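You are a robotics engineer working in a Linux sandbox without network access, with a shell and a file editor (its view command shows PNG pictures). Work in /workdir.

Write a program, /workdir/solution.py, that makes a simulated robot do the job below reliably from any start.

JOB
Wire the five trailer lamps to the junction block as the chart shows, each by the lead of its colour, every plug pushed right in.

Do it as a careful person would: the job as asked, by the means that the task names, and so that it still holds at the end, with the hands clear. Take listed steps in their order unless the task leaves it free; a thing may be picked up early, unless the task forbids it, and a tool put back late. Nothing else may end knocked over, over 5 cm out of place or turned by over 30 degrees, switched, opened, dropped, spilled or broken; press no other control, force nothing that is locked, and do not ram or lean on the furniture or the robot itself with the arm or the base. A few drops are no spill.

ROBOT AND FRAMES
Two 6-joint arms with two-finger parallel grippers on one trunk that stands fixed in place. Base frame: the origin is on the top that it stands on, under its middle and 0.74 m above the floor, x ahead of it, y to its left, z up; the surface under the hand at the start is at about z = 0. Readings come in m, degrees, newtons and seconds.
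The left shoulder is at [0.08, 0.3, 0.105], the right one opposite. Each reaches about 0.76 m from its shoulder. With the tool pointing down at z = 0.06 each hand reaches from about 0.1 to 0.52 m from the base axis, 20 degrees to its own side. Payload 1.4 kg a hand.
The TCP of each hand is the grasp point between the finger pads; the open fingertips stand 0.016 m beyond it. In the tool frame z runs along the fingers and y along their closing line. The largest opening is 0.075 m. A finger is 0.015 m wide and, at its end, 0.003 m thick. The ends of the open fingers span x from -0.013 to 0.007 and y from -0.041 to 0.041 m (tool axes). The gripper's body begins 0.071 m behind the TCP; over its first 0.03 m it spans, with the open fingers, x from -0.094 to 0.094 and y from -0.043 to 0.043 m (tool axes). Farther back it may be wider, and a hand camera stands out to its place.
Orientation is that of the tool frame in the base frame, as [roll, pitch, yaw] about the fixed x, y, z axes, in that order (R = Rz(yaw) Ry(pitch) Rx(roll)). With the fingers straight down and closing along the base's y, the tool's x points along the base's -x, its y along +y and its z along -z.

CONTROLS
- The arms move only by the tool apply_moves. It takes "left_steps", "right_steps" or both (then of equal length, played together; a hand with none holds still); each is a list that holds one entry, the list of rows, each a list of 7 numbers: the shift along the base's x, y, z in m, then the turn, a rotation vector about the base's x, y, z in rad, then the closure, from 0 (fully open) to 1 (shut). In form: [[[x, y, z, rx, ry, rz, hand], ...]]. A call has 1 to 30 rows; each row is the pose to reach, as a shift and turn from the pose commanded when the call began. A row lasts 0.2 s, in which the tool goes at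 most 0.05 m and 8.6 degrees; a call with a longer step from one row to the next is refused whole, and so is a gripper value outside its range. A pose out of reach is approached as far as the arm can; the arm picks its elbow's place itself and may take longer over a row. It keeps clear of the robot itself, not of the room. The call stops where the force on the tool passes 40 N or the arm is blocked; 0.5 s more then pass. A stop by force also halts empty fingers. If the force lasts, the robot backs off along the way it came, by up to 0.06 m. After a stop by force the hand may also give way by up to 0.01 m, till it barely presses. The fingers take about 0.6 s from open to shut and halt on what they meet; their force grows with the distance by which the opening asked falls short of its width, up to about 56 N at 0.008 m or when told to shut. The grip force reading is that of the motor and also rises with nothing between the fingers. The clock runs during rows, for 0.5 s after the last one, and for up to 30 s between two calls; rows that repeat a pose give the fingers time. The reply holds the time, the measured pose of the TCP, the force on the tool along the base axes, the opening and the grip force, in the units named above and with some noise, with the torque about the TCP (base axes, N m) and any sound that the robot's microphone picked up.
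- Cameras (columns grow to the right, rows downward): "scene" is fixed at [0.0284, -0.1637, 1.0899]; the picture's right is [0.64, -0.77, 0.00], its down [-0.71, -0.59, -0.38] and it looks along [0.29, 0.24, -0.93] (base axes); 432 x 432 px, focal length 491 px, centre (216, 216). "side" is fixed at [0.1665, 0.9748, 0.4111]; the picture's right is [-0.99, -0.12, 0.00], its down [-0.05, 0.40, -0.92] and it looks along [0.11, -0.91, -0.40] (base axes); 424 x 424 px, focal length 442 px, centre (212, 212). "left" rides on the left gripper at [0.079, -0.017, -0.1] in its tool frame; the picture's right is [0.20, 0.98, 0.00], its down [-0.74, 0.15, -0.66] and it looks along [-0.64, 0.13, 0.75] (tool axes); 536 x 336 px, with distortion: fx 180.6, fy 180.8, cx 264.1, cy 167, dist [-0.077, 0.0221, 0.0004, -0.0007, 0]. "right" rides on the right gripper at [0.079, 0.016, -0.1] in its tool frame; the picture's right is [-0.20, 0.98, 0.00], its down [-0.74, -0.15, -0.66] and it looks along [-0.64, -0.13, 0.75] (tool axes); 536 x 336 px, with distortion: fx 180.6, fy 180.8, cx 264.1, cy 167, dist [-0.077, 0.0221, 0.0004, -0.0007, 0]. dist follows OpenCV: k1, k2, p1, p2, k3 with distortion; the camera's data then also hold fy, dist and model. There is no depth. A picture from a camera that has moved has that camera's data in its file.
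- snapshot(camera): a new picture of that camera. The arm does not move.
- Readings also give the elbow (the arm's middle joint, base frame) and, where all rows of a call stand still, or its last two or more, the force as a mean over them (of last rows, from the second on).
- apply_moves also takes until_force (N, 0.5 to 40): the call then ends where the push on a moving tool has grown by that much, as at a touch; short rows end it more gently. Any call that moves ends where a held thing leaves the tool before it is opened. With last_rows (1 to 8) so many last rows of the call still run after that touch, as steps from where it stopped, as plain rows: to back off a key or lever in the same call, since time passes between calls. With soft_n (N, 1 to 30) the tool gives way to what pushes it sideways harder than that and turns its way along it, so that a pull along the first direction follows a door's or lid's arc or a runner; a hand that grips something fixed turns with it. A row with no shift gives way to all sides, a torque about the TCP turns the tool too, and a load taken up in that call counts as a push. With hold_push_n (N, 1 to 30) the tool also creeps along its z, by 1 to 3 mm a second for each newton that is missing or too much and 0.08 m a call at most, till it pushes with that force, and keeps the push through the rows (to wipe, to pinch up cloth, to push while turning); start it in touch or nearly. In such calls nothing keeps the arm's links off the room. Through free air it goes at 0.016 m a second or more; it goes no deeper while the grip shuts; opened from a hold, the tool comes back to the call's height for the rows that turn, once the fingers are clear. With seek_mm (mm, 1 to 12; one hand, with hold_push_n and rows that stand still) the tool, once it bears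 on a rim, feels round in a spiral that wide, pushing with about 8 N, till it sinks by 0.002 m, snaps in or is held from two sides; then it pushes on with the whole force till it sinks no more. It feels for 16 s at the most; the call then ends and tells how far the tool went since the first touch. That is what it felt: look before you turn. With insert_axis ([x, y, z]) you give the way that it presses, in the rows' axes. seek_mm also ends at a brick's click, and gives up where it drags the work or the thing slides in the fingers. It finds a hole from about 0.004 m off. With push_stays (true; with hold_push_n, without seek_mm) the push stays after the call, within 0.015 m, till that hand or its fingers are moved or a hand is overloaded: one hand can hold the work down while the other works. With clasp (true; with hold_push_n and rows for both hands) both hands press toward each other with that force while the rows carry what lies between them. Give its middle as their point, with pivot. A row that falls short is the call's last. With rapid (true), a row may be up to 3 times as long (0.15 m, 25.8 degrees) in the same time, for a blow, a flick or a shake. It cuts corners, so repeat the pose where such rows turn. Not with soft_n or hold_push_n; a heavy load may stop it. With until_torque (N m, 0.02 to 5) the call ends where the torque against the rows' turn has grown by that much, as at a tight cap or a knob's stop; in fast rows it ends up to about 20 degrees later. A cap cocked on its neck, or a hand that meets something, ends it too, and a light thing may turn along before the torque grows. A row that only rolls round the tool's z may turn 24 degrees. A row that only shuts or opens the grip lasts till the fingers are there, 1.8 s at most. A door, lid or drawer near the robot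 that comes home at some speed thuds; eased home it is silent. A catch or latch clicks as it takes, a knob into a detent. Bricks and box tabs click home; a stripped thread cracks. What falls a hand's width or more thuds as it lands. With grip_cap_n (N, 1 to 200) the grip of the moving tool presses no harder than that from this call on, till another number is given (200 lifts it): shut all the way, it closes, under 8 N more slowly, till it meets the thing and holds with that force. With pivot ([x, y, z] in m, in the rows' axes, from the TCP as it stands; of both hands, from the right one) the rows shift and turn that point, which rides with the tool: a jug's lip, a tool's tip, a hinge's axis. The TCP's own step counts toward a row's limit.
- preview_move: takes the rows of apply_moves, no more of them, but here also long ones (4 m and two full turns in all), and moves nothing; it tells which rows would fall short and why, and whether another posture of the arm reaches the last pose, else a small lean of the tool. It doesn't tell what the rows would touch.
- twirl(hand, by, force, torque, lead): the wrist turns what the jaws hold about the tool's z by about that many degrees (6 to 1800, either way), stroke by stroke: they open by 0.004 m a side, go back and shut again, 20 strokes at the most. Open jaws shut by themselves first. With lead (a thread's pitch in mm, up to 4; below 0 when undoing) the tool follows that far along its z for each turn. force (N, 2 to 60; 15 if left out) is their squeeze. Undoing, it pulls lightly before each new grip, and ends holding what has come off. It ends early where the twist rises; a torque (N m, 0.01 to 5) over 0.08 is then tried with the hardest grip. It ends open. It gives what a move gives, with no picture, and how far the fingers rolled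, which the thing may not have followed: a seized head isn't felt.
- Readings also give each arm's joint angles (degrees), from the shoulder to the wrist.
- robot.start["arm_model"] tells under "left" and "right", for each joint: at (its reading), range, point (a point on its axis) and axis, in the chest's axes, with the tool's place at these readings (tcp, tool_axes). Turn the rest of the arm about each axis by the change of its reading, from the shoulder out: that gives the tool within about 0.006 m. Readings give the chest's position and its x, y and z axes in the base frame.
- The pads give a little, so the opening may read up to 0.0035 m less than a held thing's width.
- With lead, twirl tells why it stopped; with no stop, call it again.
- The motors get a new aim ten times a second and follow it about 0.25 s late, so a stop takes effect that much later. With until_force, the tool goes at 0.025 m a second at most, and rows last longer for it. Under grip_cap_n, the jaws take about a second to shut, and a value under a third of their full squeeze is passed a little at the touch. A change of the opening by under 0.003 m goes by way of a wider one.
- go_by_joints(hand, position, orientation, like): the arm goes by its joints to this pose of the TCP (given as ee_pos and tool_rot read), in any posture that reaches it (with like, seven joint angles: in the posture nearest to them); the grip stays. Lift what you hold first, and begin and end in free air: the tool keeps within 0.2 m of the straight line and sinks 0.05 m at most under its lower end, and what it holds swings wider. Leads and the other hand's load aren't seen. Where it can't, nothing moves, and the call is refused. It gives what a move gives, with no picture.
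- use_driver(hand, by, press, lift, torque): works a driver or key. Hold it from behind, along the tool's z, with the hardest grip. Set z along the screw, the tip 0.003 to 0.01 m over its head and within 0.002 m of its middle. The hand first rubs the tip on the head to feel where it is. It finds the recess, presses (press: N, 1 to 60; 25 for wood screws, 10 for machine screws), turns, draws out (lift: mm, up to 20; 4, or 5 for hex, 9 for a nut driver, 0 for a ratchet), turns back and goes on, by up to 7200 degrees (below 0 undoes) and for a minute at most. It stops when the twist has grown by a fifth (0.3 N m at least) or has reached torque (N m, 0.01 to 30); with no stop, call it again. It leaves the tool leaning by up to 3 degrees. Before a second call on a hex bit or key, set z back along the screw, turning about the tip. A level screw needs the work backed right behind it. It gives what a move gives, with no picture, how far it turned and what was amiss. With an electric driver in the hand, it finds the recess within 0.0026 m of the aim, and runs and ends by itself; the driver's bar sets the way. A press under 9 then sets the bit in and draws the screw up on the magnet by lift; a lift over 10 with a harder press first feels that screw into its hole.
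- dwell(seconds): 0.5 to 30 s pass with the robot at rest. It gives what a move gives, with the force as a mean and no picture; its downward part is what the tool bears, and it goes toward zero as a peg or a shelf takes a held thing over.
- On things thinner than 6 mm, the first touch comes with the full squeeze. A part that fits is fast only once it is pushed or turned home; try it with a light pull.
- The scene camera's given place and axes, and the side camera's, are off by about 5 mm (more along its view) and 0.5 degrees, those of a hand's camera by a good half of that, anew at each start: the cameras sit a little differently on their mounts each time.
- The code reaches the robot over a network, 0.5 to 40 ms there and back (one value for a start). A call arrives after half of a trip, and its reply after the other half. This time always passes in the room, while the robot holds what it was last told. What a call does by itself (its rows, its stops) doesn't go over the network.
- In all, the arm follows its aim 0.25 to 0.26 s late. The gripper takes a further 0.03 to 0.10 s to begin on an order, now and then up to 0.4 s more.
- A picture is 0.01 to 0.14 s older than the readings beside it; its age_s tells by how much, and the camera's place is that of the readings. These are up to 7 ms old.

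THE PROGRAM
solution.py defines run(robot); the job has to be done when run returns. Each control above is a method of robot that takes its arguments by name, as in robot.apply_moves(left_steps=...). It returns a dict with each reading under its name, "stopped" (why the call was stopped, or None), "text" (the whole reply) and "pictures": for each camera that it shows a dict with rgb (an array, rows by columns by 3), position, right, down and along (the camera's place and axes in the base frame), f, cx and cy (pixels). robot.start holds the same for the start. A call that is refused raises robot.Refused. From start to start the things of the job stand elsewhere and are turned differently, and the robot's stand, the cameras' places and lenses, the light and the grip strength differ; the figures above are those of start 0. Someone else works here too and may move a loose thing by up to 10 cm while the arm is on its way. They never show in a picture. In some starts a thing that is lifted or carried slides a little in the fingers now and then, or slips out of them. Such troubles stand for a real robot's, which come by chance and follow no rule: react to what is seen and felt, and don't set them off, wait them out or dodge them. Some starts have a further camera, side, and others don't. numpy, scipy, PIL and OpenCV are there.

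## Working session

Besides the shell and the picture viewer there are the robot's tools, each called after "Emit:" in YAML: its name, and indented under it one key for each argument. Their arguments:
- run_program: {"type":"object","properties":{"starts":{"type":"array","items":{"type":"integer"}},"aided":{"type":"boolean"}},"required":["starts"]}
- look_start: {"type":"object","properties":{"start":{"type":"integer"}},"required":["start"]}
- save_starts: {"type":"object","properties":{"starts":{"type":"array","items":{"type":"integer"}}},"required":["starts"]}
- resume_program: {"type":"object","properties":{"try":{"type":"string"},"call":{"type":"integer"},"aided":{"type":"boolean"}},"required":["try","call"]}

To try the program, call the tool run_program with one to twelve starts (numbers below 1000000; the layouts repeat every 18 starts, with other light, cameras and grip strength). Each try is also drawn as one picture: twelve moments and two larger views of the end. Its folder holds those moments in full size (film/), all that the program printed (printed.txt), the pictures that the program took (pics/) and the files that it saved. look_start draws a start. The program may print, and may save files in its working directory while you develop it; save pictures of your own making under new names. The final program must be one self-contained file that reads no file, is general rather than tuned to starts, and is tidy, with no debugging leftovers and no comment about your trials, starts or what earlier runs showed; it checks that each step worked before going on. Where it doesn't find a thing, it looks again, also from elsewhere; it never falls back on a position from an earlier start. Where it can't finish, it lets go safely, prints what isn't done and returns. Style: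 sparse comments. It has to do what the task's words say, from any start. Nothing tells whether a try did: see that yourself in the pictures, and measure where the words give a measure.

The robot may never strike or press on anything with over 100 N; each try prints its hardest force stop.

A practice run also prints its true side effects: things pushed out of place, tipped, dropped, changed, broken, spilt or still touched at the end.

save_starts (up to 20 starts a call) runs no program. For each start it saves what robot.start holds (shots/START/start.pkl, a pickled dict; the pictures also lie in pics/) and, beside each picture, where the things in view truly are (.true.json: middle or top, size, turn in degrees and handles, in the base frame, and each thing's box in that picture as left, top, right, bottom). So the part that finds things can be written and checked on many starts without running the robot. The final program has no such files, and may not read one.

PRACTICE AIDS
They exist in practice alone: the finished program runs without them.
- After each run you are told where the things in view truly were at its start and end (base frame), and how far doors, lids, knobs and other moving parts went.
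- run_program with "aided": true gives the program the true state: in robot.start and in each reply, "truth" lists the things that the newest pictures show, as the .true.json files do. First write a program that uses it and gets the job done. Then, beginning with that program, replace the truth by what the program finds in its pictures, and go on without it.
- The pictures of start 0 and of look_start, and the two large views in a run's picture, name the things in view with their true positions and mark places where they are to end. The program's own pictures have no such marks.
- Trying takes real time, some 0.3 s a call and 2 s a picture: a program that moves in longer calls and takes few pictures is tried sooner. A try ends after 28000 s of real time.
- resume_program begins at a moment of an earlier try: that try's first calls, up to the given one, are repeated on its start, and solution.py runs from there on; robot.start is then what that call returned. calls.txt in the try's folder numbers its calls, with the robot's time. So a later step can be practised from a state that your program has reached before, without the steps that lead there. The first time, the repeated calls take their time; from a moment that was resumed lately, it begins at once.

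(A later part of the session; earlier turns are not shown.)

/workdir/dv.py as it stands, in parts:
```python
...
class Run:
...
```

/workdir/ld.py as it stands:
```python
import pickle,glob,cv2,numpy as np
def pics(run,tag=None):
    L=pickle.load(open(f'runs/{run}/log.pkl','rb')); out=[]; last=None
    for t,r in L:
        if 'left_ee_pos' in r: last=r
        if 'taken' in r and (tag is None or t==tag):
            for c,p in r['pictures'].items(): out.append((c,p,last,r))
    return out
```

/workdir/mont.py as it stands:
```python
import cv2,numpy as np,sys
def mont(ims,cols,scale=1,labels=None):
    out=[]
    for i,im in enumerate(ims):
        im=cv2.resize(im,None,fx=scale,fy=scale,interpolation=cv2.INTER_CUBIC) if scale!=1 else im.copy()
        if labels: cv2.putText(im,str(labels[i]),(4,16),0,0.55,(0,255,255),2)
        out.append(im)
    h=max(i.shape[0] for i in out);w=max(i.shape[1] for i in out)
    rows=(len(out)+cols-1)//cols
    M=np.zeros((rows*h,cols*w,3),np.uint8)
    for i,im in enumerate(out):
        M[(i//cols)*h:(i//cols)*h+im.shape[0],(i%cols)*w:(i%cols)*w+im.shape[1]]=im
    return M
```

Emit:
run_program:
  starts: [4,9,13,8,16,6]
  aided: true

```text
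start 4: the program ran to its end; ended at 583 s after 438 calls; force stops 1, the hardest at 40 N; side effects: none; picture: runs/007_start4/film.png
truly, at the start (base frame, m): yellow lead middle [0.354, -0.049, 0.003]; yellow plug middle [0.355, 0.252, 0.007], turned -38.0 degrees; yellow plug middle [0.353, -0.349, 0.007], turned -3.0 degrees; white lead middle [0.157, 0.132, 0.003]; white plug middle [0.173, 0.432, 0.007], turned -3.0 degrees; white plug middle [0.141, -0.168, 0.007], turned -6.0 degrees; brown lead middle [0.335, 0.113, 0.003]; brown plug middle [0.344, 0.413, 0.007], turned -6.0 degrees; brown plug middle [0.324, -0.188, 0.007], turned -5.0 degrees; green lead middle [0.173, -0.04, 0.003]; green plug middle [0.18, 0.261, 0.007], turned -4.0 degrees; green plug middle [0.167, -0.341, 0.007], turned -6.0 degrees; blue lead middle [0.258, 0.05, 0.003]; blue plug middle [0.277, 0.35, 0.007], turned -145.0 degrees; blue plug middle [0.24, -0.25, 0.007], turned -8.0 degrees; wiring chart middle [0.604, 0.04, 0.133], turned -90.0 degrees
truly, at the end (base frame, m): yellow lead middle [0.262, 0.221, 0.017]; yellow plug middle [0.365, 0.41, 0.034], turned -108.0 degrees; yellow plug middle [0.366, 0.18, 0.034], turned -87.0 degrees; white lead middle [0.217, 0.035, 0.013]; white plug middle [0.366, 0.14, 0.034], turned -84.0 degrees; white plug middle [0.366, -0.085, 0.033], turned -99.0 degrees; brown lead middle [0.282, 0.15, 0.014]; brown plug middle [0.365, 0.285, 0.033], turned -155.0 degrees; brown plug middle [0.366, 0.1, 0.034], turned 69.0 degrees; green lead middle [0.261, -0.102, 0.018]; green plug middle [0.366, 0.06, 0.034], turned 56.0 degrees; green plug middle [0.365, -0.33, 0.033], turned -133.0 degrees; blue lead middle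 [0.233, -0.051, 0.013]; blue plug middle [0.366, 0.02, 0.034], turned -62.0 degrees; blue plug middle [0.365, -0.205, 0.033], turned -158.0 degrees
All ten plugs are in.

start 9: the program ran to its end; ended at 609 s after 457 calls; force stops 1, the hardest at 40 N; side effects: none; picture: runs/007_start9/film.png
truly, at the start (base frame, m): yellow lead middle [0.327, 0.023, 0.005]; yellow plug middle [0.251, 0.312, 0.007], turned -41.0 degrees; yellow plug middle [0.342, -0.273, 0.007], turned 11.0 degrees; white lead middle [0.235, 0.193, 0.003]; white plug middle [0.25, 0.493, 0.007], turned 11.0 degrees; white plug middle [0.221, -0.108, 0.007], turned 1.0 degrees; brown lead middle [0.338, 0.168, 0.003]; brown plug middle [0.334, 0.469, 0.007], turned 45.0 degrees; brown plug middle [0.321, -0.131, 0.007], turned 15.0 degrees; green lead middle [0.385, 0.13, 0.003]; green plug middle [0.377, 0.43, 0.007], turned 20.0 degrees; green plug middle [0.374, -0.169, 0.007], turned 2.0 degrees; blue lead middle [0.285, 0.175, 0.003]; blue plug middle [0.298, 0.476, 0.007], turned -165.0 degrees; blue plug middle [0.272, -0.125, 0.007], turned -6.0 degrees
truly, at the end (base frame, m): yellow lead middle [0.315, 0.263, 0.02]; yellow plug middle [0.415, 0.459, 0.033], turned -48.0 degrees; yellow plug middle [0.416, 0.229, 0.034], turned -58.0 degrees; white lead middle [0.294, 0.122, 0.021]; white plug middle [0.416, 0.19, 0.034], turned -41.0 degrees; white plug middle [0.416, -0.035, 0.034], turned 115.0 degrees; brown lead middle [0.312, 0.171, 0.016]; brown plug middle [0.415, 0.335, 0.034], turned 90.0 degrees; brown plug middle [0.416, 0.15, 0.034], turned 119.0 degrees; green lead middle [0.312, -0.073, 0.015]; green plug middle [0.416, 0.11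, 0.034], turned -57.0 degrees; green plug middle [0.415, -0.28, 0.033], turned 86.0 degrees; blue lead middle [0.317, 0.042, 0.02]; blue plug middle [0.416, 0.07, 0.034], turned -126.0 degrees; blue plug middle [0.416, -0.154, 0.034], turned -93.0 degrees
All ten plugs are in.

start 13: the program ran to its end; ended at 1164 s after 815 calls; force stops 2, the hardest at 48 N; side effects: none; picture: runs/007_start13/film.png
truly, at the start (base frame, m): yellow lead middle [0.368, 0.148, 0.005]; yellow plug middle [0.323, 0.445, 0.007], turned 157.0 degrees; yellow plug middle [0.434, -0.144, 0.019], turned 111.0 degrees; white lead middle [0.193, 0.142, 0.004]; white plug middle [0.172, 0.441, 0.007], turned 24.0 degrees; white plug middle [0.272, -0.14, 0.007], turned -58.0 degrees; brown lead middle [0.385, -0.045, 0.003]; brown plug middle [0.369, 0.255, 0.007], turned 40.0 degrees; brown plug middle [0.403, -0.345, 0.007], turned 84.0 degrees; green lead middle [0.365, -0.133, 0.005]; green plug middle [0.416, 0.162, 0.007], turned -164.0 degrees; green plug middle [0.302, -0.427, 0.007], turned -10.0 degrees; blue lead middle [0.237, 0.048, 0.003]; blue plug middle [0.297, 0.344, 0.007], turned 70.0 degrees; blue plug middle [0.175, -0.246, 0.007], turned 34.0 degrees; wiring chart middle [0.654, 0.04, 0.133], turned -90.0 degrees
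truly, at the end (base frame, m): yellow lead middle [0.323, 0.221, 0.019]; yellow plug middle [0.415, 0.41, 0.035], turned 165.0 degrees; yellow plug middle [0.416, 0.179, 0.034], turned -23.0 degrees; white lead middle [0.276, 0.023, 0.019]; white plug middle [0.416, -0.085, 0.034], turned -90.0 degrees; white plug middle [0.416, 0.14, 0.034], turned -89.0 degrees; brown lead middle [0.284, 0.162, 0.013]; brown plug middle [0.416, 0.285, 0.034], turned -18.0 degrees; brown plug middle [0.416, 0.1, 0.034], turned -1.0 degrees; green lead middle [0.303, -0.112, 0.013]; green plug middle [0.416, 0.06, 0.034], turned 77.0 degrees; green plug middle [0.415, -0.33, 0.033], turned -120.0 degrees; blue lead middle [0.282, -0.055, 0.014]; blue plug middle [0.416, 0.02, 0.034], turned -37.0 degrees; blue plug middle [0.416, -0.205, 0.034], turned 91.0 degrees
All ten plugs are in.

start 8: the program ran to its end; ended at 1619 s after 1220 calls; force stops 1, the hardest at 46 N; side effects: none; picture: runs/007_start8/film.png
truly, at the start (base frame, m): yellow lead middle [0.206, 0.078, 0.003]; yellow plug middle [0.205, 0.379, 0.007], turned 35.0 degrees; yellow plug middle [0.207, -0.222, 0.007], turned -24.0 degrees; white lead middle [0.117, 0.106, 0.003]; white plug middle [0.119, 0.407, 0.007], turned 11.0 degrees; white plug middle [0.118, -0.195, 0.007], turned 3.0 degrees; brown lead middle [0.283, 0.032, 0.003]; brown plug middle [0.272, 0.332, 0.007], turned 65.0 degrees; brown plug middle [0.292, -0.269, 0.007], turned 52.0 degrees; green lead middle [0.13, -0.085, 0.003]; green plug middle [0.13, 0.214, 0.007], turned -7.0 degrees; green plug middle [0.128, -0.386, 0.007], turned -12.0 degrees; blue lead middle [0.22, -0.085, 0.003]; blue plug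 middle [0.222, 0.213, 0.007], turned -175.0 degrees; blue plug middle [0.174, -0.38, 0.007], turned 125.0 degrees; wiring chart middle [0.543, -0.02, 0.133], turned -90.0 degrees
truly, at the end (base frame, m): yellow lead middle [0.22, 0.173, 0.014]; yellow plug middle [0.315, 0.359, 0.033], turned -2.0 degrees; yellow plug middle [0.315, 0.129, 0.034], turned 80.0 degrees; white lead middle [0.164, 0.089, 0.01]; white plug middle [0.315, 0.091, 0.034], turned -51.0 degrees; white plug middle [0.076, -0.142, 0.007], turned 172.0 degrees; brown lead middle [0.169, 0.111, 0.012]; brown plug middle [0.316, 0.235, 0.034], turned 31.0 degrees; brown plug middle [0.316, 0.05, 0.034], turned 122.0 degrees; green lead middle [0.12, 0.064, 0.017]; green plug middle [0.309, 0.023, 0.011], turned -115.0 degrees; green plug middle [0.196, -0.006, 0.007], turned -127.0 degrees; blue lead middle [0.184, 0.04, 0.015]; blue plug middle [0.316, -0.03, 0.034], turned 66.0 degrees; blue plug middle [0.256, -0.044, 0.007], turned 119.0 degrees; wiring chart middle [0.543, -0.02, 0.133], turned -90.0 degrees
Not done: white to plate, green to right tail, blue to right side.

start 16: the program ran to its end; ended at 1391 s after 1081 calls; force stops 5, the hardest at 46 N; side effects: none; picture: runs/007_start16/film.png
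truly, at the start (base frame, m): yellow lead middle [0.314, -0.11, 0.009]; yellow plug middle [0.262, 0.178, 0.007], turned 175.0 degrees; yellow plug middle [0.288, -0.39, 0.008], turned -114.0 degrees; white lead middle [0.131, 0.054, 0.003]; white plug middle [0.128, 0.355, 0.007], turned 1.0 degrees; white plug middle [0.134, -0.247, 0.007], turned -2.0 degrees; brown lead middle [0.303, 0.023, 0.003]; brown plug middle [0.276, 0.322, 0.007], turned -3.0 degrees; brown plug middle [0.335, -0.275, 0.007], turned -142.0 degrees; green lead middle [0.277, -0.202, 0.004]; green plug middle [0.339, 0.088, 0.007], turned -168.0 degrees; blue lead middle [0.277, -0.173, 0.004]; blue plug middle [0.242, 0.121, 0.007], turned -14.0 degrees; blue plug middle [0.325, -0.469, 0.007], turned -11.0 degrees; wiring chart middle [0.604, -0.06, 0.133], turned -90.0 degrees
truly, at the end (base frame, m): yellow lead middle [0.263, 0.125, 0.015]; yellow plug middle [0.365, 0.31, 0.033], turned 10.0 degrees; yellow plug middle [0.365, 0.079, 0.034], turned -85.0 degrees; white lead middle [0.261, -0.03, 0.023]; white plug middle [0.366, 0.04, 0.034], turned -91.0 degrees; white plug middle [0.366, -0.185, 0.034], turned 94.0 degrees; brown lead middle [0.268, 0.092, 0.019]; brown plug middle [0.366, 0.185, 0.034], turned -91.0 degrees; brown plug middle [0.364, 0.0, 0.035], turned 90.0 degrees; green lead middle [0.291, -0.182, 0.028]; green plug middle [0.366, -0.039, 0.034], turned -92.0 degrees; green plug middle [0.365, -0.427, 0.034], turned -91.0 degrees; blue lead middle [0.236, -0.143, 0.023]; blue plug middle [0.366, -0.08, 0.034], turned 58.0 degrees; blue plug middle [0.365, -0.305, 0.034], turned 90.0 degrees
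All ten plugs are in.

start 6: the program ran to its end; ended at 817 s after 598 calls; force stops 1, the hardest at 44 N; side effects: none; picture: runs/007_start6/film.png
truly, at the start (base frame, m): yellow lead middle [0.393, -0.031, 0.004]; yellow plug middle [0.4, 0.269, 0.007], turned 170.0 degrees; yellow plug middle [0.39, -0.331, 0.007], turned 5.0 degrees; white lead middle [0.167, -0.071, 0.003]; white plug middle [0.163, 0.23, 0.007], turned 1.0 degrees; white plug middle [0.172, -0.372, 0.007], turned -2.0 degrees; brown lead middle [0.397, -0.113, 0.005]; brown plug middle [0.365, 0.186, 0.007], turned 178.0 degrees; brown plug middle [0.402, -0.411, 0.007], turned -7.0 degrees; green lead middle [0.226, -0.155, 0.003]; green plug middle [0.238, 0.145, 0.007], turned -5.0 degrees; blue lead middle [0.276, -0.027, 0.003]; blue plug middle [0.267, 0.273, 0.007], turned -140.0 degrees; blue plug middle [0.286, -0.328, 0.007], turned -3.0 degrees; wiring chart middle [0.649, -0.058, 0.133], turned -92.0 degrees
truly, at the end (base frame, m): yellow lead middle [0.28, 0.151, 0.015]; yellow plug middle [0.414, 0.31, 0.034], turned 88.0 degrees; yellow plug middle [0.416, 0.08, 0.034], turned 94.0 degrees; white lead middle [0.27, -0.086, 0.013]; white plug middle [0.416, 0.04, 0.034], turned 90.0 degrees; white plug middle [0.414, -0.185, 0.034], turned -84.0 degrees; brown lead middle [0.327, 0.029, 0.01]; brown plug middle [0.415, 0.185, 0.033], turned 86.0 degrees; brown plug middle [0.416, 0.0, 0.033], turned 95.0 degrees; green lead middle [0.299, -0.221, 0.013]; green plug middle [0.416, -0.04, 0.034], turned -89.0 degrees; green plug middle [0.415, -0.43, 0.033], turned -154.0 degrees; blue lead middle [0.273, -0.165, 0.014]; blue plug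 middle [0.416, -0.08, 0.033], turned 10.0 degrees; blue plug middle [0.416, -0.305, 0.034], turned -155.0 degrees
All ten plugs are in.
```

```bash
cd /workdir; cp -r src src_v2; for s in 4 9 6 13 16; do echo "== $s"; grep -E "real|wiring|recentre|GRASP|LOST|CROWD|UNREACH|BAD|SLIP|NOT IN|HOME|DROPPED|RESEAT|SCAN|RESYNC|NO ROUTE|stopped|blocked" runs/007_start$s/dbg.txt | sed -E 's/array//g; s/behind /b/; s/ flip/ f/; s/ lean/ l/; s/ roll/ r/; s/ entry 0//; s/ true .*//; s/.* -> t[0-9.]+ //; s/the force on the tool//; s/([0-9])\.[0-9]{4,}/\1/g' | cut -c1-130 | awk '/HOME/{printf " => %s %s\n",$2,$(NF); next} /GRASP/{printf "\n%s",$0; next} {printf " | %s",$0}' | grep -v '^$' | awk 'length($0)>0' | grep -vE "^\[[0-9]+\] GRASP [a-z]+ [a-z]+ b0.017 [^|]* => HOME [-0-9.]+$"; done
```

```text
== 4
 | [20] wiring 0.344 True | [20] recentre [-4.9 -1.8 0. ] -0.043
[158] GRASP white left b0.017 [172.5 428.3 6.5] 87.115 f 0 l 35 r 9 -> 2 cost 0.460 | [338.9 138.4 44.8] F [-2.7 1.2 -1.7] w12.2 stopped in row 6 (left hand): the arm was blocked; the commanded pose is no  => HOME 0.002
 | [194] RESYNC [-14.7 4.5 -4.9]
[236] GRASP yellow left b0.017 [361.3 243.5 6.5] 90.441 f 0 l 10 r -14 -> (([280. , 380. , 6.5]), 80.0) cost 3.280
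[261] GRASP yellow left b0.017 [285.3 362.9 6.5] 83.366 f 0 l 35 r 0 -> left tail cost 0.000 | [341.5 412. 40.2] F [ 0.4 0.6 -1.6] w11.8 stopped in row 5 (left hand): the arm was blocked; the commanded pose is no  | [353.9 415.5 50.7] F [-1.4 1.6 1.2] w11.8 stopped in row 6 (left hand):  passed its limit at 40 snap => HOME 0.004
 | [303] RESYNC [-9.3 1.7 -2.4]
[307] GRASP yellow left b0.017 [ 330.5 -108.7 6.5] -70.819 f 0 l 35 r 0 -> 1 cost 0.122 | [341.4 177.5 48. ] F [-0.4 0.6 0.3] w12.1 stopped in row 4 (left hand): the arm was blocked; the commanded pose is no  => HOME 0.001
 | [349] RESYNC [-13.9 2.9 -5.4]
 | [438] real 1206.132
== 9
 | [20] wiring 0.400 True | [20] recentre [ 2.7 -11.8 0. ] -0.021
[124] GRASP brown left b0.017 [352.7 454. 6.5] 83.998 f 0 l 35 r 0 -> left side cost 0.000 | [394.2 333.8 41. ] F [-3.4 0.2 0.3] w11.9 stopped in row 6 (left hand):  passed its limit at 40  | [409.1 334.4 45.2] F [-0.6 0.3 2.3] w11.9 stopped in row 6 (left hand): the arm was blocked; the commanded pose is no snap => HOME 0.001
 | [159] RESYNC [-5.1 -0.5 0.6]
[235] GRASP yellow left b0.017 [249.8 294.7 6.5] 93.858 f 0 l 35 r 9 -> left tail cost 1.207 | [386.4 455.9 34.1] F [-3. -0.6 -1.2] w12.2 stopped in row 6 (left hand): the arm was blocked; the commanded pose is no  | [402.1 459.8 44.9] F [-0.3 1.2 2.7] w12.3 stopped in row 6 (left hand): the arm was blocked; the commanded pose is no snap => HOME 0.002
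 | [278] RESYNC [-11.2 -2.2 0.2]
 | [310] RESYNC [ 5.5 3.7 -0.4]
[314] GRASP green right b0.017 [ 371.9 -200.5 6.5] -116.156 f 180 l 20 r 0 -> (([ 320. , -300. , 6.5]), -80.0) cost 1.502
[341] GRASP green right b0.017 [ 330.9 -292.  6.5] -83.829 f 0 l 35 r 0 -> right tail cost 0.000 | [ 405.7 -282.9 31.2] F [ 1.5 1.3 -1.9] w12.1 stopped in row 1 (right hand): the arm was blocked; the commanded pose is n  => HOME 0.002
 | [369] RESYNC [-5.8 -1.2 -3.8]
[373] GRASP blue left b0.017 [ 273.7 -124.9 6.5] -89.908 f 0 l 35 r 0 -> right side entry -20 cost 0.667 | [375] CROWDED
[380] GRASP blue left b0.017 [ 268.8 -141.5 6.5] -83.792 f 0 l 35 r 0 -> right side entry -20 cost 0.667 | [382] CROWDED
[387] GRASP blue right b0.017 [ 268.8 -141.5 6.5] -83.788 f 180 l 5 r 0 -> (([ 200. , -140. , 6.5]), -80.0) cost 3.267
 | [457] real 1312.537
== 6
 | [20] wiring 0.400 True | [20] recentre [ 11.9 -16.8 0. ] -0.163
[24] GRASP yellow right b0.017 [ 393.8 -331.3 6.5] -95.417 f 0 l 35 r 17 -> 1 cost 0.937 | [28] CROWDED
[33] GRASP yellow left b0.017 [406.2 262.5 6.5] 84.457 f 0 l 35 r -17 -> left tail cost 1.053 | [392.3 309.7 36.2] F [-2.8 -0.8 -2.3] w12.8 stopped in row 6 (left hand): the arm was blocked; the commanded pose is no  | [406.7 309.8 46.9] F [ 0. -0.4 3.6] w12.8 stopped in row 6 (left hand): the arm was blocked; the commanded pose is no snap => HOME 0.003
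 | [70] RESYNC [-5.8 0.6 -1.2]
[252] GRASP blue right b0.017 [261.2 202.9 6.5] 84.781 f 0 l 35 r 0 -> 5 cost 0.000 | [254] CROWDED
[259] GRASP green right b0.017 [ 215.6 -455.4 6.5] -91.740 f 0 l 35 r 0 -> right tail cost 0.000 | [ 387.5 -429. 33.5] F [-1.1 -0.2 -2.4] w12.2 stopped in row 4 (right hand): the arm was blocked; the commanded pose is n  | [ 405.9 -431.8 47. ] F [-1.1 -2.1 4.1] w12.2 stopped in row 6 (right hand):  passed its limit at 44 snap => HOME 0.001
 | [298] RESYNC [-4.9 -0.9 -1.1]
[302] GRASP green right b0.017 [222.5 63.9 6.5] 102.411 f 0 l 35 r 0 -> 4 cost 0.000 | [304] CROWDED
[350] GRASP white right b0.017 [ 171.6 -377.  6.5] -89.214 f 0 l 35 r -9 -> plate cost 0.326 | [ 405.8 -183.5 49.5] F [1.8 2.2 0. ] w12.2 stopped in row 5 (right hand): the arm was blocked; the commanded pose is n snap => HOME 0.000
 | [376] RESYNC [-6.9 0.1 -3.2]
[380] GRASP blue left b0.017 [260.4 203.4 6.5] 82.742 f 180 l 5 r 0 -> (([180. , 100. , 6.5]), 80.0) cost 1.842
[406] GRASP green right b0.017 [222.9 63.7 6.5] 103.079 f 0 l 5 r 0 -> (([ 220. , -260. , 6.5]), -80.0) cost 2.420
 | [464] SCAN
 | [547] RESEAT left tail 0.005 | [405.4 310.2 44.3] F [ 1. -0.5 2. ] w12.8 stopped in row 4 (left hand): the arm was blocked; the commanded pose is no  | [556] RESYNC [-6.5 0. -1.1] | [574] RESEAT 1 0.003 | [598] real 1533.874
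== 13
 | [20] wiring 0.337 True | [20] recentre [-7.9 8.8 0. ] -0.235
[96] GRASP green right b0.017 [ 304.8 -419.7 6.5] -99.873 f 0 l 35 r 0 -> right tail cost 0.000 | [ 393. -329.6 35.3] F [ 0. -0.1 2.4] w12.3 stopped in row 6 (right hand): the arm was blocked; the commanded pose is n  | [ 404.1 -330.4 47.1] F [-1.5 -0.2 2.1] w12.2 stopped in row 6 (right hand):  passed its limit at 40 snap => HOME 0.001
 | [129] RESYNC [-5.5 -0.2 -2.6]
[133] GRASP green right b0.284 [366.9 -78.3 2.3] 73.010 f 0 l 5 r 0 -> (([ 220. , -320. , 2.3]), 67) cost 5.858
[191] GRASP white left b0.017 [171.2 441.3 6.5] 92.329 f 0 l 35 r 9 -> 2 cost 0.300 | [170.5 429.7 19.2] F [ 0.2 -3.8 15.2] w22.9 stopped in row 2 (left hand):  passed its limit at 48  | [386.9 144. 39.8] F [-2.9 0.4 -1.2] w12.3 stopped in row 4 (left hand): the arm was blocked; the commanded pose is no  | [404.3 139.3 47.7] F [-1. -1.3 1. ] w12.1 stopped in row 6 (left hand): the arm was blocked; the commanded pose is no snap => HOME 0.002
[232] GRASP white left b0.017 [ 257. -154.3 6.5] -61.385 f 0 l 35 r 0 -> plate cost 0.000 | [236] CROWDED | [237] RESYNC [-5.9 -1.4 -1.6]
[241] GRASP brown left b0.017 [373.9 250.3 6.5] 96.262 f 0 l 5 r 0 -> (([280. , 420. , 6.5]), 80.0) cost 1.480
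[337] GRASP yellow right b0.017 [405.5 -73.7 6.5] -74.921 f 180 l 10 r -14 -> (([220. , 0. , 6.5]), -100.0) cost 3.847
[424] GRASP white right b0.017 [ 260.1 -156.7 6.5] -64.456 f 180 l 5 r 0 -> (([320. , -80. , 6.5]), -80.0) cost 1.435 | [427] LOST
[433] GRASP yellow right b0.017 [298.7 265.6 6.5] 104.344 f 0 l 35 r -17 -> 1 entry 20 cost 1.233 | [436] LOST
[442] GRASP white left b0.105 [300.1 140.2 2.3] -13.786 f 0 l 5 r 0 -> (([160. , 400. , 2.3]), -50) cost 4.552
[508] GRASP yellow left b0.017 [300.7 279.2 6.5] 95.295 f 0 l 5 r 0 -> (([240. , 340. , 6.5]), 80.0) cost 2.073 | [510] LOST
[515] GRASP yellow left b0.065 [362.2 382.2 2.3] 54.860 f 0 l 20 r 0 -> (([240. , 460. , 2.3]), -16) cost 4.042 | [527] BAD WIDTH 0.100
[534] GRASP yellow left b0.105 [345. 348.5 2.3] 74.117 f 0 l 5 r 0 -> (([200. , 440. , 2.3]), -7) cost 4.175 | [545] BAD WIDTH 0.300
[552] GRASP yellow left b0.017 [393.7 389.6 6.5] 3.232 f 0 l 35 r 17 -> 1 cost 1.812 | [554] LOST | [559] SCAN
 | [637] RESYNC [-4.3 1.1 4.7]
[641] GRASP white left b0.084 [392. 146.9 2.3] 90.873 f 180 l 10 r 14 -> (([ 300. , -120. , 2.3]), 72) cost 6.547 | [645] LOST
[650] GRASP white left b0.017 [273.4 20.6 6.5] -133.349 f 0 l 35 r 17 -> 2 cost 1.858 | [653] CROWDED
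[659] GRASP white right b0.017 [263.2 29.5 6.5] -27.978 f 0 l 35 r 0 -> 2 entry 10 cost 1.142 | [661] LOST
[666] GRASP white left b0.017 [283.9 41.8 6.5] -142.679 f 0 l 35 r 17 -> 2 cost 2.310 | [669] CROWDED | [675] SCAN
[709] GRASP white right b0.065 [313. 69.3 2.3] -128.388 f 180 l 5 r 0 -> (([ 200. , -300. , 2.3]), 77) cost 5.732
 | [792] RESEAT left tail 0.005 | [404.7 410.6 45.3] F [1.5 1.2 1.6] w12.2 stopped in row 6 (left hand): the arm was blocked; the commanded pose is no  | [801] RESYNC [-7.2 1. -2.1] | [815] real 2374.241
== 16
 | [20] wiring 0.400 True | [20] recentre [11.4 0.6 0. ] -0.288
[91] GRASP blue right b0.017 [ 338.7 -494.5 6.5] -77.319 f 0 l 35 r 9 -> right side cost 0.300 | [ 347.9 -306.6 37.1] F [1.6 0. 3. ] w11.9 stopped in row 6 (right hand): the arm was blocked; the commanded pose is n  | [ 346.6 -306. 37.3] F [-1.6 -0.3 5.4] w11.9 stopped in row 6 (right hand): the arm was blocked; the commanded pose is n  | [ 346.8 -306.7 29.5] F [ 0.1 -0.5 2. ] w12.0 stopped in row 6 (right hand): the arm was blocked; the commanded pose is n  | [ 343.7 -304.5 27.3] F [-1.1 0.9 -1.8] w12.0 stopped in row 6 (right hand): the arm was blocked; the commanded pose is n  | [ 350.3 -309.4 30.3] F [0.1 0.3 1.5] w12.0 stopped in row 6 (right hand): the arm was blocked; the commanded pose is n  | [152] NOT IN | [161] RESYNC [-10. 1.1 -4.3]
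[165] GRASP blue right b0.017 [ 296. -491.4 6.5] -68.989 f 0 l 35 r 0 -> right side cost 0.800 | [ 340.3 -306.1 29.3] F [-0.3 0.1 0.7] w12.1 stopped in row 6 (right hand): the arm was blocked; the commanded pose is n  | [ 346.1 -307.1 28.9] F [0.9 0.3 0.1] w12.1 stopped in row 6 (right hand): the arm was blocked; the commanded pose is n  | [ 342.8 -305.9 25.8] F [-0.7 -0.1 -2. ] w12.1 stopped in row 6 (right hand): the arm was blocked; the commanded pose is n  | [ 343.9 -303.7 27.1] F [0.6 1.1 0.1] w12.1 stopped in row 6 (right hand): the arm was blocked; the commanded pose is n  | [ 347.5 -310.1 27.7] F [-1.2 0.1 4.6] w12.1 stopped in row 6 (right hand): the arm was blocked; the commanded pose is n  | [218] NOT IN | [226] RESYNC [-13. -0.2 -2.2]
[230] GRASP blue right b0.017 [ 329.9 -408.1 6.5] -28.656 f 0 l 35 r 0 -> right side cost 1.600 | [ 343.9 -307.1 35.2] F [0.3 1.2 0.4] w12.3 stopped in row 6 (right hand): the arm was blocked; the commanded pose is n  | [ 343.5 -307.1 32.7] F [0.8 0.4 1.4] w12.3 stopped in row 6 (right hand): the arm was blocked; the commanded pose is n  | [ 340.2 -306.5 23.6] F [-0.3 0.7 -1.5] w12.3 stopped in row 6 (right hand): the arm was blocked; the commanded pose is n  | [ 345.3 -303.9 26.7] F [0.2 1.4 4.3] w12.3 stopped in row 6 (right hand): the arm was blocked; the commanded pose is n  | [ 349.4 -309. 31.3] F [-1.5 -0.5 -0.3] w12.4 stopped in row 6 (right hand): the arm was blocked; the commanded pose is n  | [295] NOT IN | [302] RESYNC [-12.9 0.3 -3.6]
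[306] GRASP green right b0.017 [ 220.3 -496.7 6.5] -91.809 f 0 l 35 r 0 -> right tail cost 0.000 | [ 336.2 -429.1 32.5] F [-0.9 -1.2 -0.8] w12.1 stopped in row 1 (right hand): the arm was blocked; the commanded pose is n  | [ 353.3 -430.8 43.5] F [-0.9 -1. 4.3] w12.1 stopped in row 6 (right hand):  passed its limit at 42 snap => HOME 0.001
 | [342] RESYNC [-7.1 0.2 -1.4]
[346] GRASP green left b0.017 [344. 66.8 6.5] 92.651 f 180 l 10 r 14 -> (([200. , -40. , 6.5]), 100.0) cost 2.597
[412] GRASP yellow right b0.017 [ 255.2 -424.2 6.5] -84.999 f 0 l 35 r 0 -> 1 cost 0.000 | [414] CROWDED
[419] GRASP brown right b0.017 [ 326.1 -271.  6.5] -98.832 f 0 l 5 r 0 -> (([200. , 40. , 6.5]), 100.0) cost 2.198
[508] GRASP blue right b0.017 [ 332.5 -513.7 6.5] -17.951 f 0 l 35 r 0 -> right side cost 2.400 | [512] LOST
[517] GRASP yellow left b0.017 [268.8 155.8 6.5] 84.365 f 180 l 5 r 0 -> (([280. , 260. , 6.5]), 59) cost 1.002 | [261.5 158.4 15.6] F [-2.4 -2.1 18.1] w23.5 stopped in row 4 (left hand):  passed its limit at 45  | [539] RESYNC [ 1.5 -1.9 4.4]
[543] GRASP yellow left b0.017 [294.9 263.8 6.5] 69.629 f 0 l 35 r 0 -> left tail cost 0.000 | [340.7 308.9 33.3] F [-2.6 0.7 -0.4] w12.1 stopped in row 6 (left hand):  passed its limit at 40  | [359.4 309.9 39.5] F [-0.2 -0.2 3.5] w12.1 stopped in row 5 (left hand):  passed its limit at 46 snap => HOME 0.002
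 | [582] RESYNC [-5.2 -0.4 -2.7]
[586] GRASP blue right b0.017 [ 315.7 -484.7 6.5] -40.441 f 0 l 35 r 9 -> right side cost 2.700 | [ 296. -473.7 17.5] F [-8.2 5.7 15.6] w22.7 stopped in row 2 (right hand):  passed its limit at 46  | [ 347.6 -306. 37.9] F [ 0.4 -0.2 3. ] w12.4 stopped in row 6 (right hand): the arm was blocked; the commanded pose is n  | [ 348.8 -306.3 37.6] F [0.2 0.6 4.2] w12.1 stopped in row 6 (right hand): the arm was blocked; the commanded pose is n  | [ 346.3 -306.4 30.6] F [-0.1 -0.2 1.1] w12.1 stopped in row 6 (right hand): the arm was blocked; the commanded pose is n  | [ 346.1 -303.1 31.8] F [-1.8 0. -1.6] w12.1 stopped in row 6 (right hand): the arm was blocked; the commanded pose is n  | [ 343.2 -310.5 30. ] F [-2. 0.1 -2.1] w12.1 stopped in row 6 (right hand): the arm was blocked; the commanded pose is n  | [638] NOT IN | [646] RESYNC [-16.2 -1. -4.8]
[650] GRASP blue right b0.017 [ 288.7 -505.6 6.5] -38.106 f 0 l 35 r 0 -> right side cost 3.200 | [ 354.3 -306.4 38.1] F [ 2.3 0.9 -2.4] w12.2 stopped in row 6 (right hand): the arm was blocked; the commanded pose is n  => HOME -0.000
[698] GRASP yellow left b0.017 [ 194. -214.2 6.5] -101.095 f 0 l 35 r 0 -> 1 cost 0.000 | [700] CROWDED
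[742] GRASP yellow right b0.017 [ 193.8 -213.4 6.5] -101.108 f 180 l 5 r 0 -> (([ 160. , -100. , 6.5]), -100.0) cost 1.977 | [763] RESYNC [-5.1 0.7 -2.3]
[823] GRASP white right b0.184 [179.1 194.5 2.3] 117.269 f 0 l 20 r 0 -> (([ 160. , -100. , 2.3]), 95) cost 5.129
[901] GRASP brown left b0.144 [224.4 264.9 2.3] 74.754 f 180 l 5 r 0 -> (([240. , 60. , 2.3]), 71) cost 3.687
[928] GRASP brown left b0.017 [227.8 157.3 6.5] 174.324 f 180 l 5 r 0 -> (([160. , 200. , 6.5]), 80.0) cost 2.626
[955] GRASP brown right b0.017 [172.5 206.5 6.5] 152.217 f 0 l 35 r -9 -> left side entry 20 cost 0.967 | [960] UNREACHABLE
[966] GRASP brown right b0.017 [172.3 207.2 6.5] 152.125 f 0 l 35 r -9 -> left side entry 20 cost 2.967 | [971] UNREACHABLE | [977] SCAN
[1011] GRASP brown left b0.065 [211.9 183.9 2.3] 124.536 f 180 l 5 r 0 -> (([160. , 0. , 2.3]), 87) cost 4.971
 | [1081] real 3251.719
```

```bash
cd /workdir; python3 - <<'EOF'
from dv import *
r=Run('007_start16'); seen=set()
for n,(k,a,x) in r.calls.items():
    if x.get('stopped'):
        s=''.join(c for c in x['stopped'] if not c.isdigit()).replace('left','').replace('right','')
        if s not in seen: seen.add(s); print(n,x['stopped']); print('   ',[l for l in x['text'].split('\n') if ':' not in l[:22]])
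EOF
sed -n '/^\[91\] GRASP/,/^\[128\]/p' runs/007_start16/dbg.txt | cut -c1-190
```

```text
116 stopped in row 6 (right hand): the arm was blocked; the commanded pose is now the measured one
    ["right joints allow a turn about the tool's z of: [120.0, -120.0]", 'stopped in row 6 (right hand): the arm was blocked; the commanded pose is now the measured one']
337 stopped in row 6 (right hand): the force on the tool passed its limit at 42 N (the readings are from after the stop); the commanded pose is now the measured one
    ["right joints allow a turn about the tool's z of: [150.0, -90.0]", 'stopped in row 6 (right hand): the force on the tool passed its limit at 42 N (the readings are from after the stop); the commanded pose is now the measured one']
[91] GRASP blue right behind 0.017 [ 338.7 -494.5 6.5] -77.319 flip 0 lean 35 roll 9 -> right side entry 0 cost 0.300
[91] travel right 15
[92]  mv r 16 [125.8 -89.3 -56.4] [-14.2 -33. -77.5] -> t141.2 [ 326. -488.5 93.2] F [-0.1 0.3 1.2] w29.9 
[93] refind [ 331.5 -492.9 12.5] -80.716 1.000 1.000 true (336 -493 7) tilt 90
[93] room [25. 25.]
[94]  mv r 3 [ 2.4 1.9 -36.3] [ 0. -0.1 -3.6] -> t142.7 [ 328. -487.3 58.4] F [-1.2 0.6 0.8] w23.1 
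[95] refind [ 333. -489.1 13.6] -80.655 1.000 1.000 true (336 -493 7) tilt 90
[95] room [25. 25.]
[96]  mv r 1 [ 1.8 4.6 -12.3] [0.1 0.1 0.1] -> t143.7 [ 330.1 -482.6 45.9] F [-1. -0.7 2.8] w23.1 
[97]  mv r 2 [ 0.1 0.3 -13.9] [ 0.1 0.2 -0.1] -> t144.7 [ 330.8 -482. 31.7] F [-1.1 -0.7 1.8] w23.1 
[98]  mv r 2 [-0.6 -0.3 -5.7] [0. 0. 0.] -> t145.6 [ 330.2 -482. 25.1] F [-0.4 0.3 2. ] w23.1 
[99]  mv r 2 [ 0. 0. -5.] [0. 0. 0.] -> t146.5 [ 329.8 -481.4 20.8] F [-1.1 0.1 5.2] w23.1 
[100]  mv r 2 [ 0. 0. -5.] [0. 0. 0.] -> t147.4 [ 328.6 -482.2 19.3] F [-3.4 4.7 20.1] w23.0 
[101]  mv r 2 [ 0. 0. -5.] [0. 0. 0.] -> t148.3 [ 327.6 -481.7 15.8] F [-7.1 8.5 28.4] w23.0 
[101] touch -15.000 [ -2.6 0.6 -10.2]
[102]  mv r 1 [0. 0. 4.3] [0. 0. 0.] -> t149.1 [ 328.1 -482.1 18.2] F [-6.7 8. 19.5] w23.0 
[103] down -7.666 rel [-0.6 1.1 1.7] 0.780 true (336 -493 7) tilt 90
[104]  mv r 3 [ 0. 0. -1.8] [0. 0. 0.] -> t150.3 [ 331.9 -486.5 18.8] F [-3.5 2.4 14.4] w12.0 
[105]  mv r 5 [-3.9 17.5 46. ] [-0. -0. 0.] -> t151.8 [ 325.3 -464.9 58.2] F [-0.1 -0.3 -2. ] w12.0 
[106] held [11.1 0. 0.5] [57.3 0. -1.8] ref [8.4 0.1 1.1] 0.732 true (330 -478 45) tilt 89
[106] travel right 16
[107]  mv r 17 [ -0.6 194.7 -3.4] [-10.9 5.2 79.8] -> t155.9 [ 324.2 -271. 54.2] F [-0.9 0.9 3.1] w12.0 
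[108] sight False ['plate', 'right tail', '_5', '_plate', '_plate', '_plate', '_4', '_right side', '_right tail', '_right tail'] [-0.5 2. 2.1] [2. 1. 0.5]
[109]  mv r 5 [ 23.6 -35.8 -11.7] [-0.3 -0.2 0. ] -> t158.1 [ 344.7 -306.7 41.4] F [-5.9 -0.5 2.9] w11.9 
[110] sight True ['plate', 'right tail', '_plate', '_plate', '_plate', '_right side', '_right tail', '_right tail'] [-0.4 2.4 2.5] [2.2 1. 0.6]
[110] aim [-12. 0.6 -1.2] now [-0.7 0.2 0.1] 0.598 true (358 -305 32) tilt 95
[111]  mv r 2 [ 3. -0.6 1. ] [-0.2 -0.5 0. ] -> t159.4 [ 346. -305.9 41.8] F [-7.2 -0.8 4.6] w11.9 
[112] sight True ['plate', 'right tail', '_plate', '_plate', '_plate', '_right side', '_right tail', '_right tail'] [-0.7 1.8 2.2] [2.3 1. 0.4]
[112] aim [-10.9 0.5 -1.2] now [-0.6 0.1 -0.9] 0.520 true (360 -305 32) tilt 95
[113]  mv r 2 [ 1.8 -0.5 0.8] [-0.1 -0.8 0. ] -> t160.7 [ 346.1 -306.3 41.5] F [-2.8 -0.4 4.8] w11.9 
[114] sight True ['plate', 'right tail', '_plate', '_plate', '_plate', '_right side', '_right tail', '_right tail'] [-0.8 2. 2.1] [2.3 1.1 0.5]
[114] aim [-10.8 0.4 -1.4] now [-0.3 0.3 -1.4] 0.414 true (360 -305 32) tilt 96
[115]  mv r 7 [19.2 -0.4 1.2] [-0. -0.3 -0.2] -> t163.0 [ 350.1 -307.3 37.1] F [-17.7 0.1 10. ] w11.9 
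[115] touch: short 15.488 off [-15.5 -0.4 -5.5] 
[116]  mv r 6 [73.2 0.8 66.7] [ 0.2 -22.2 0.2] -> t164.9 [ 347.9 -306.6 37.1] F [1.6 0. 3. ] w11.9 stopped in row 6 (right hand): the arm was blocked; the commanded pose is n 
[116] push 19 short 17.935 off [-17.7 0.3 -5.5] [0. 4.9 0.3] 
[116] relaxed: short 17.935 off [-17.7 0.3 -5.5]
[117]  mv r 1 [0. 0. 0.] [0. 0. 0.] -> t165.6 [ 348. -306.6 37.1] F [ 1. -0.1 3.3] w11.9 
[118]  mv r 3 [-12. 0.1 0. ] [-0. 0. 0.] -> t166.7 [ 343.5 -306.2 40.1] F [ 3. -0.2 -0.3] w11.9 
[119]  mv r 2 [ 4.6 -0.6 5.5] [ 0.1 -3. -0.4] -> t167.7 [ 344.3 -307.6 44.4] F [3.8 0.5 1.3] w11.9 
[120] sight True ['plate', 'right tail', '_plate', '_plate', '_plate', '_right side', '_right tail', '_right tail'] [-0.7 1.6 1.8] [2.1 1.1 0.4]
[120] aim [-12.4 -1.2 -2. ] now [-0.2 0.3 -1.7] 0.531 true (357 -306 37) tilt 108
[121]  mv r 2 [3.3 1. 1.7] [ 0.3 -0.7 0.1] -> t169.0 [ 344.5 -307.3 43.6] F [-4.5 -0.9 -0.1] w11.9 
[122] sight True ['plate', 'right tail', '_plate', '_plate', '_plate', '_right side', '_right tail', '_right tail'] [-0.6 1.6 1.8] [2.2 1.1 0.4]
[122] aim [-12.4 -1.1 -2.7] now [-1.1 0.2 -0.7] 0.484 true (357 -306 36) tilt 107
[123]  mv r 2 [3.2 1. 2.3] [ 0.2 -0.9 0.2] -> t170.3 [ 344.7 -306.9 43.8] F [-0.9 0.6 -0.3] w11.9 
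[124] sight True ['plate', 'right tail', '_plate', '_plate', '_plate', '_right side', '_right tail', '_right tail'] [-0.9 1.3 1.6] [2.1 1.1 0.3]
[124] aim [-12.3 -1. -2.7] now [-0.9 0.2 -1.7] 0.470 true (357 -306 36) tilt 108
[125]  mv r 7 [20.7 0.9 2.4] [ 0.3 -0.6 0. ] -> t172.5 [ 348.6 -306.1 38.5] F [-11.2 0.2 0.7] w11.9 
[125] touch: short 17.153 off [-17.2 -0. -7.6] 
[126]  mv r 6 [74.5 0.4 64.5] [ 0.1 -22.2 0.1] -> t174.4 [ 346.6 -306. 37.3] F [-1.6 -0.3 5.4] w11.9 stopped in row 6 (right hand): the arm was blocked; the commanded pose is n 
[126] push 19 short 19.351 off [-19.2 0.1 -8.8] [-0.3 5.6 -0.1] 
[126] relaxed: short 19.351 off [-19.2 0.1 -8.8]
[127]  mv r 1 [0. 0. 0.] [0. 0. 0.] -> t175.1 [ 346.9 -306. 37.2] F [-1.5 -0.2 5.6] w11.9 
[128]  mv r 3 [-12. 0.1 0. ] [0. 0. 0.] -> t176.2 [ 342.7 -306.9 38.6] F [1.6 0.7 0.1] w11.9 
```

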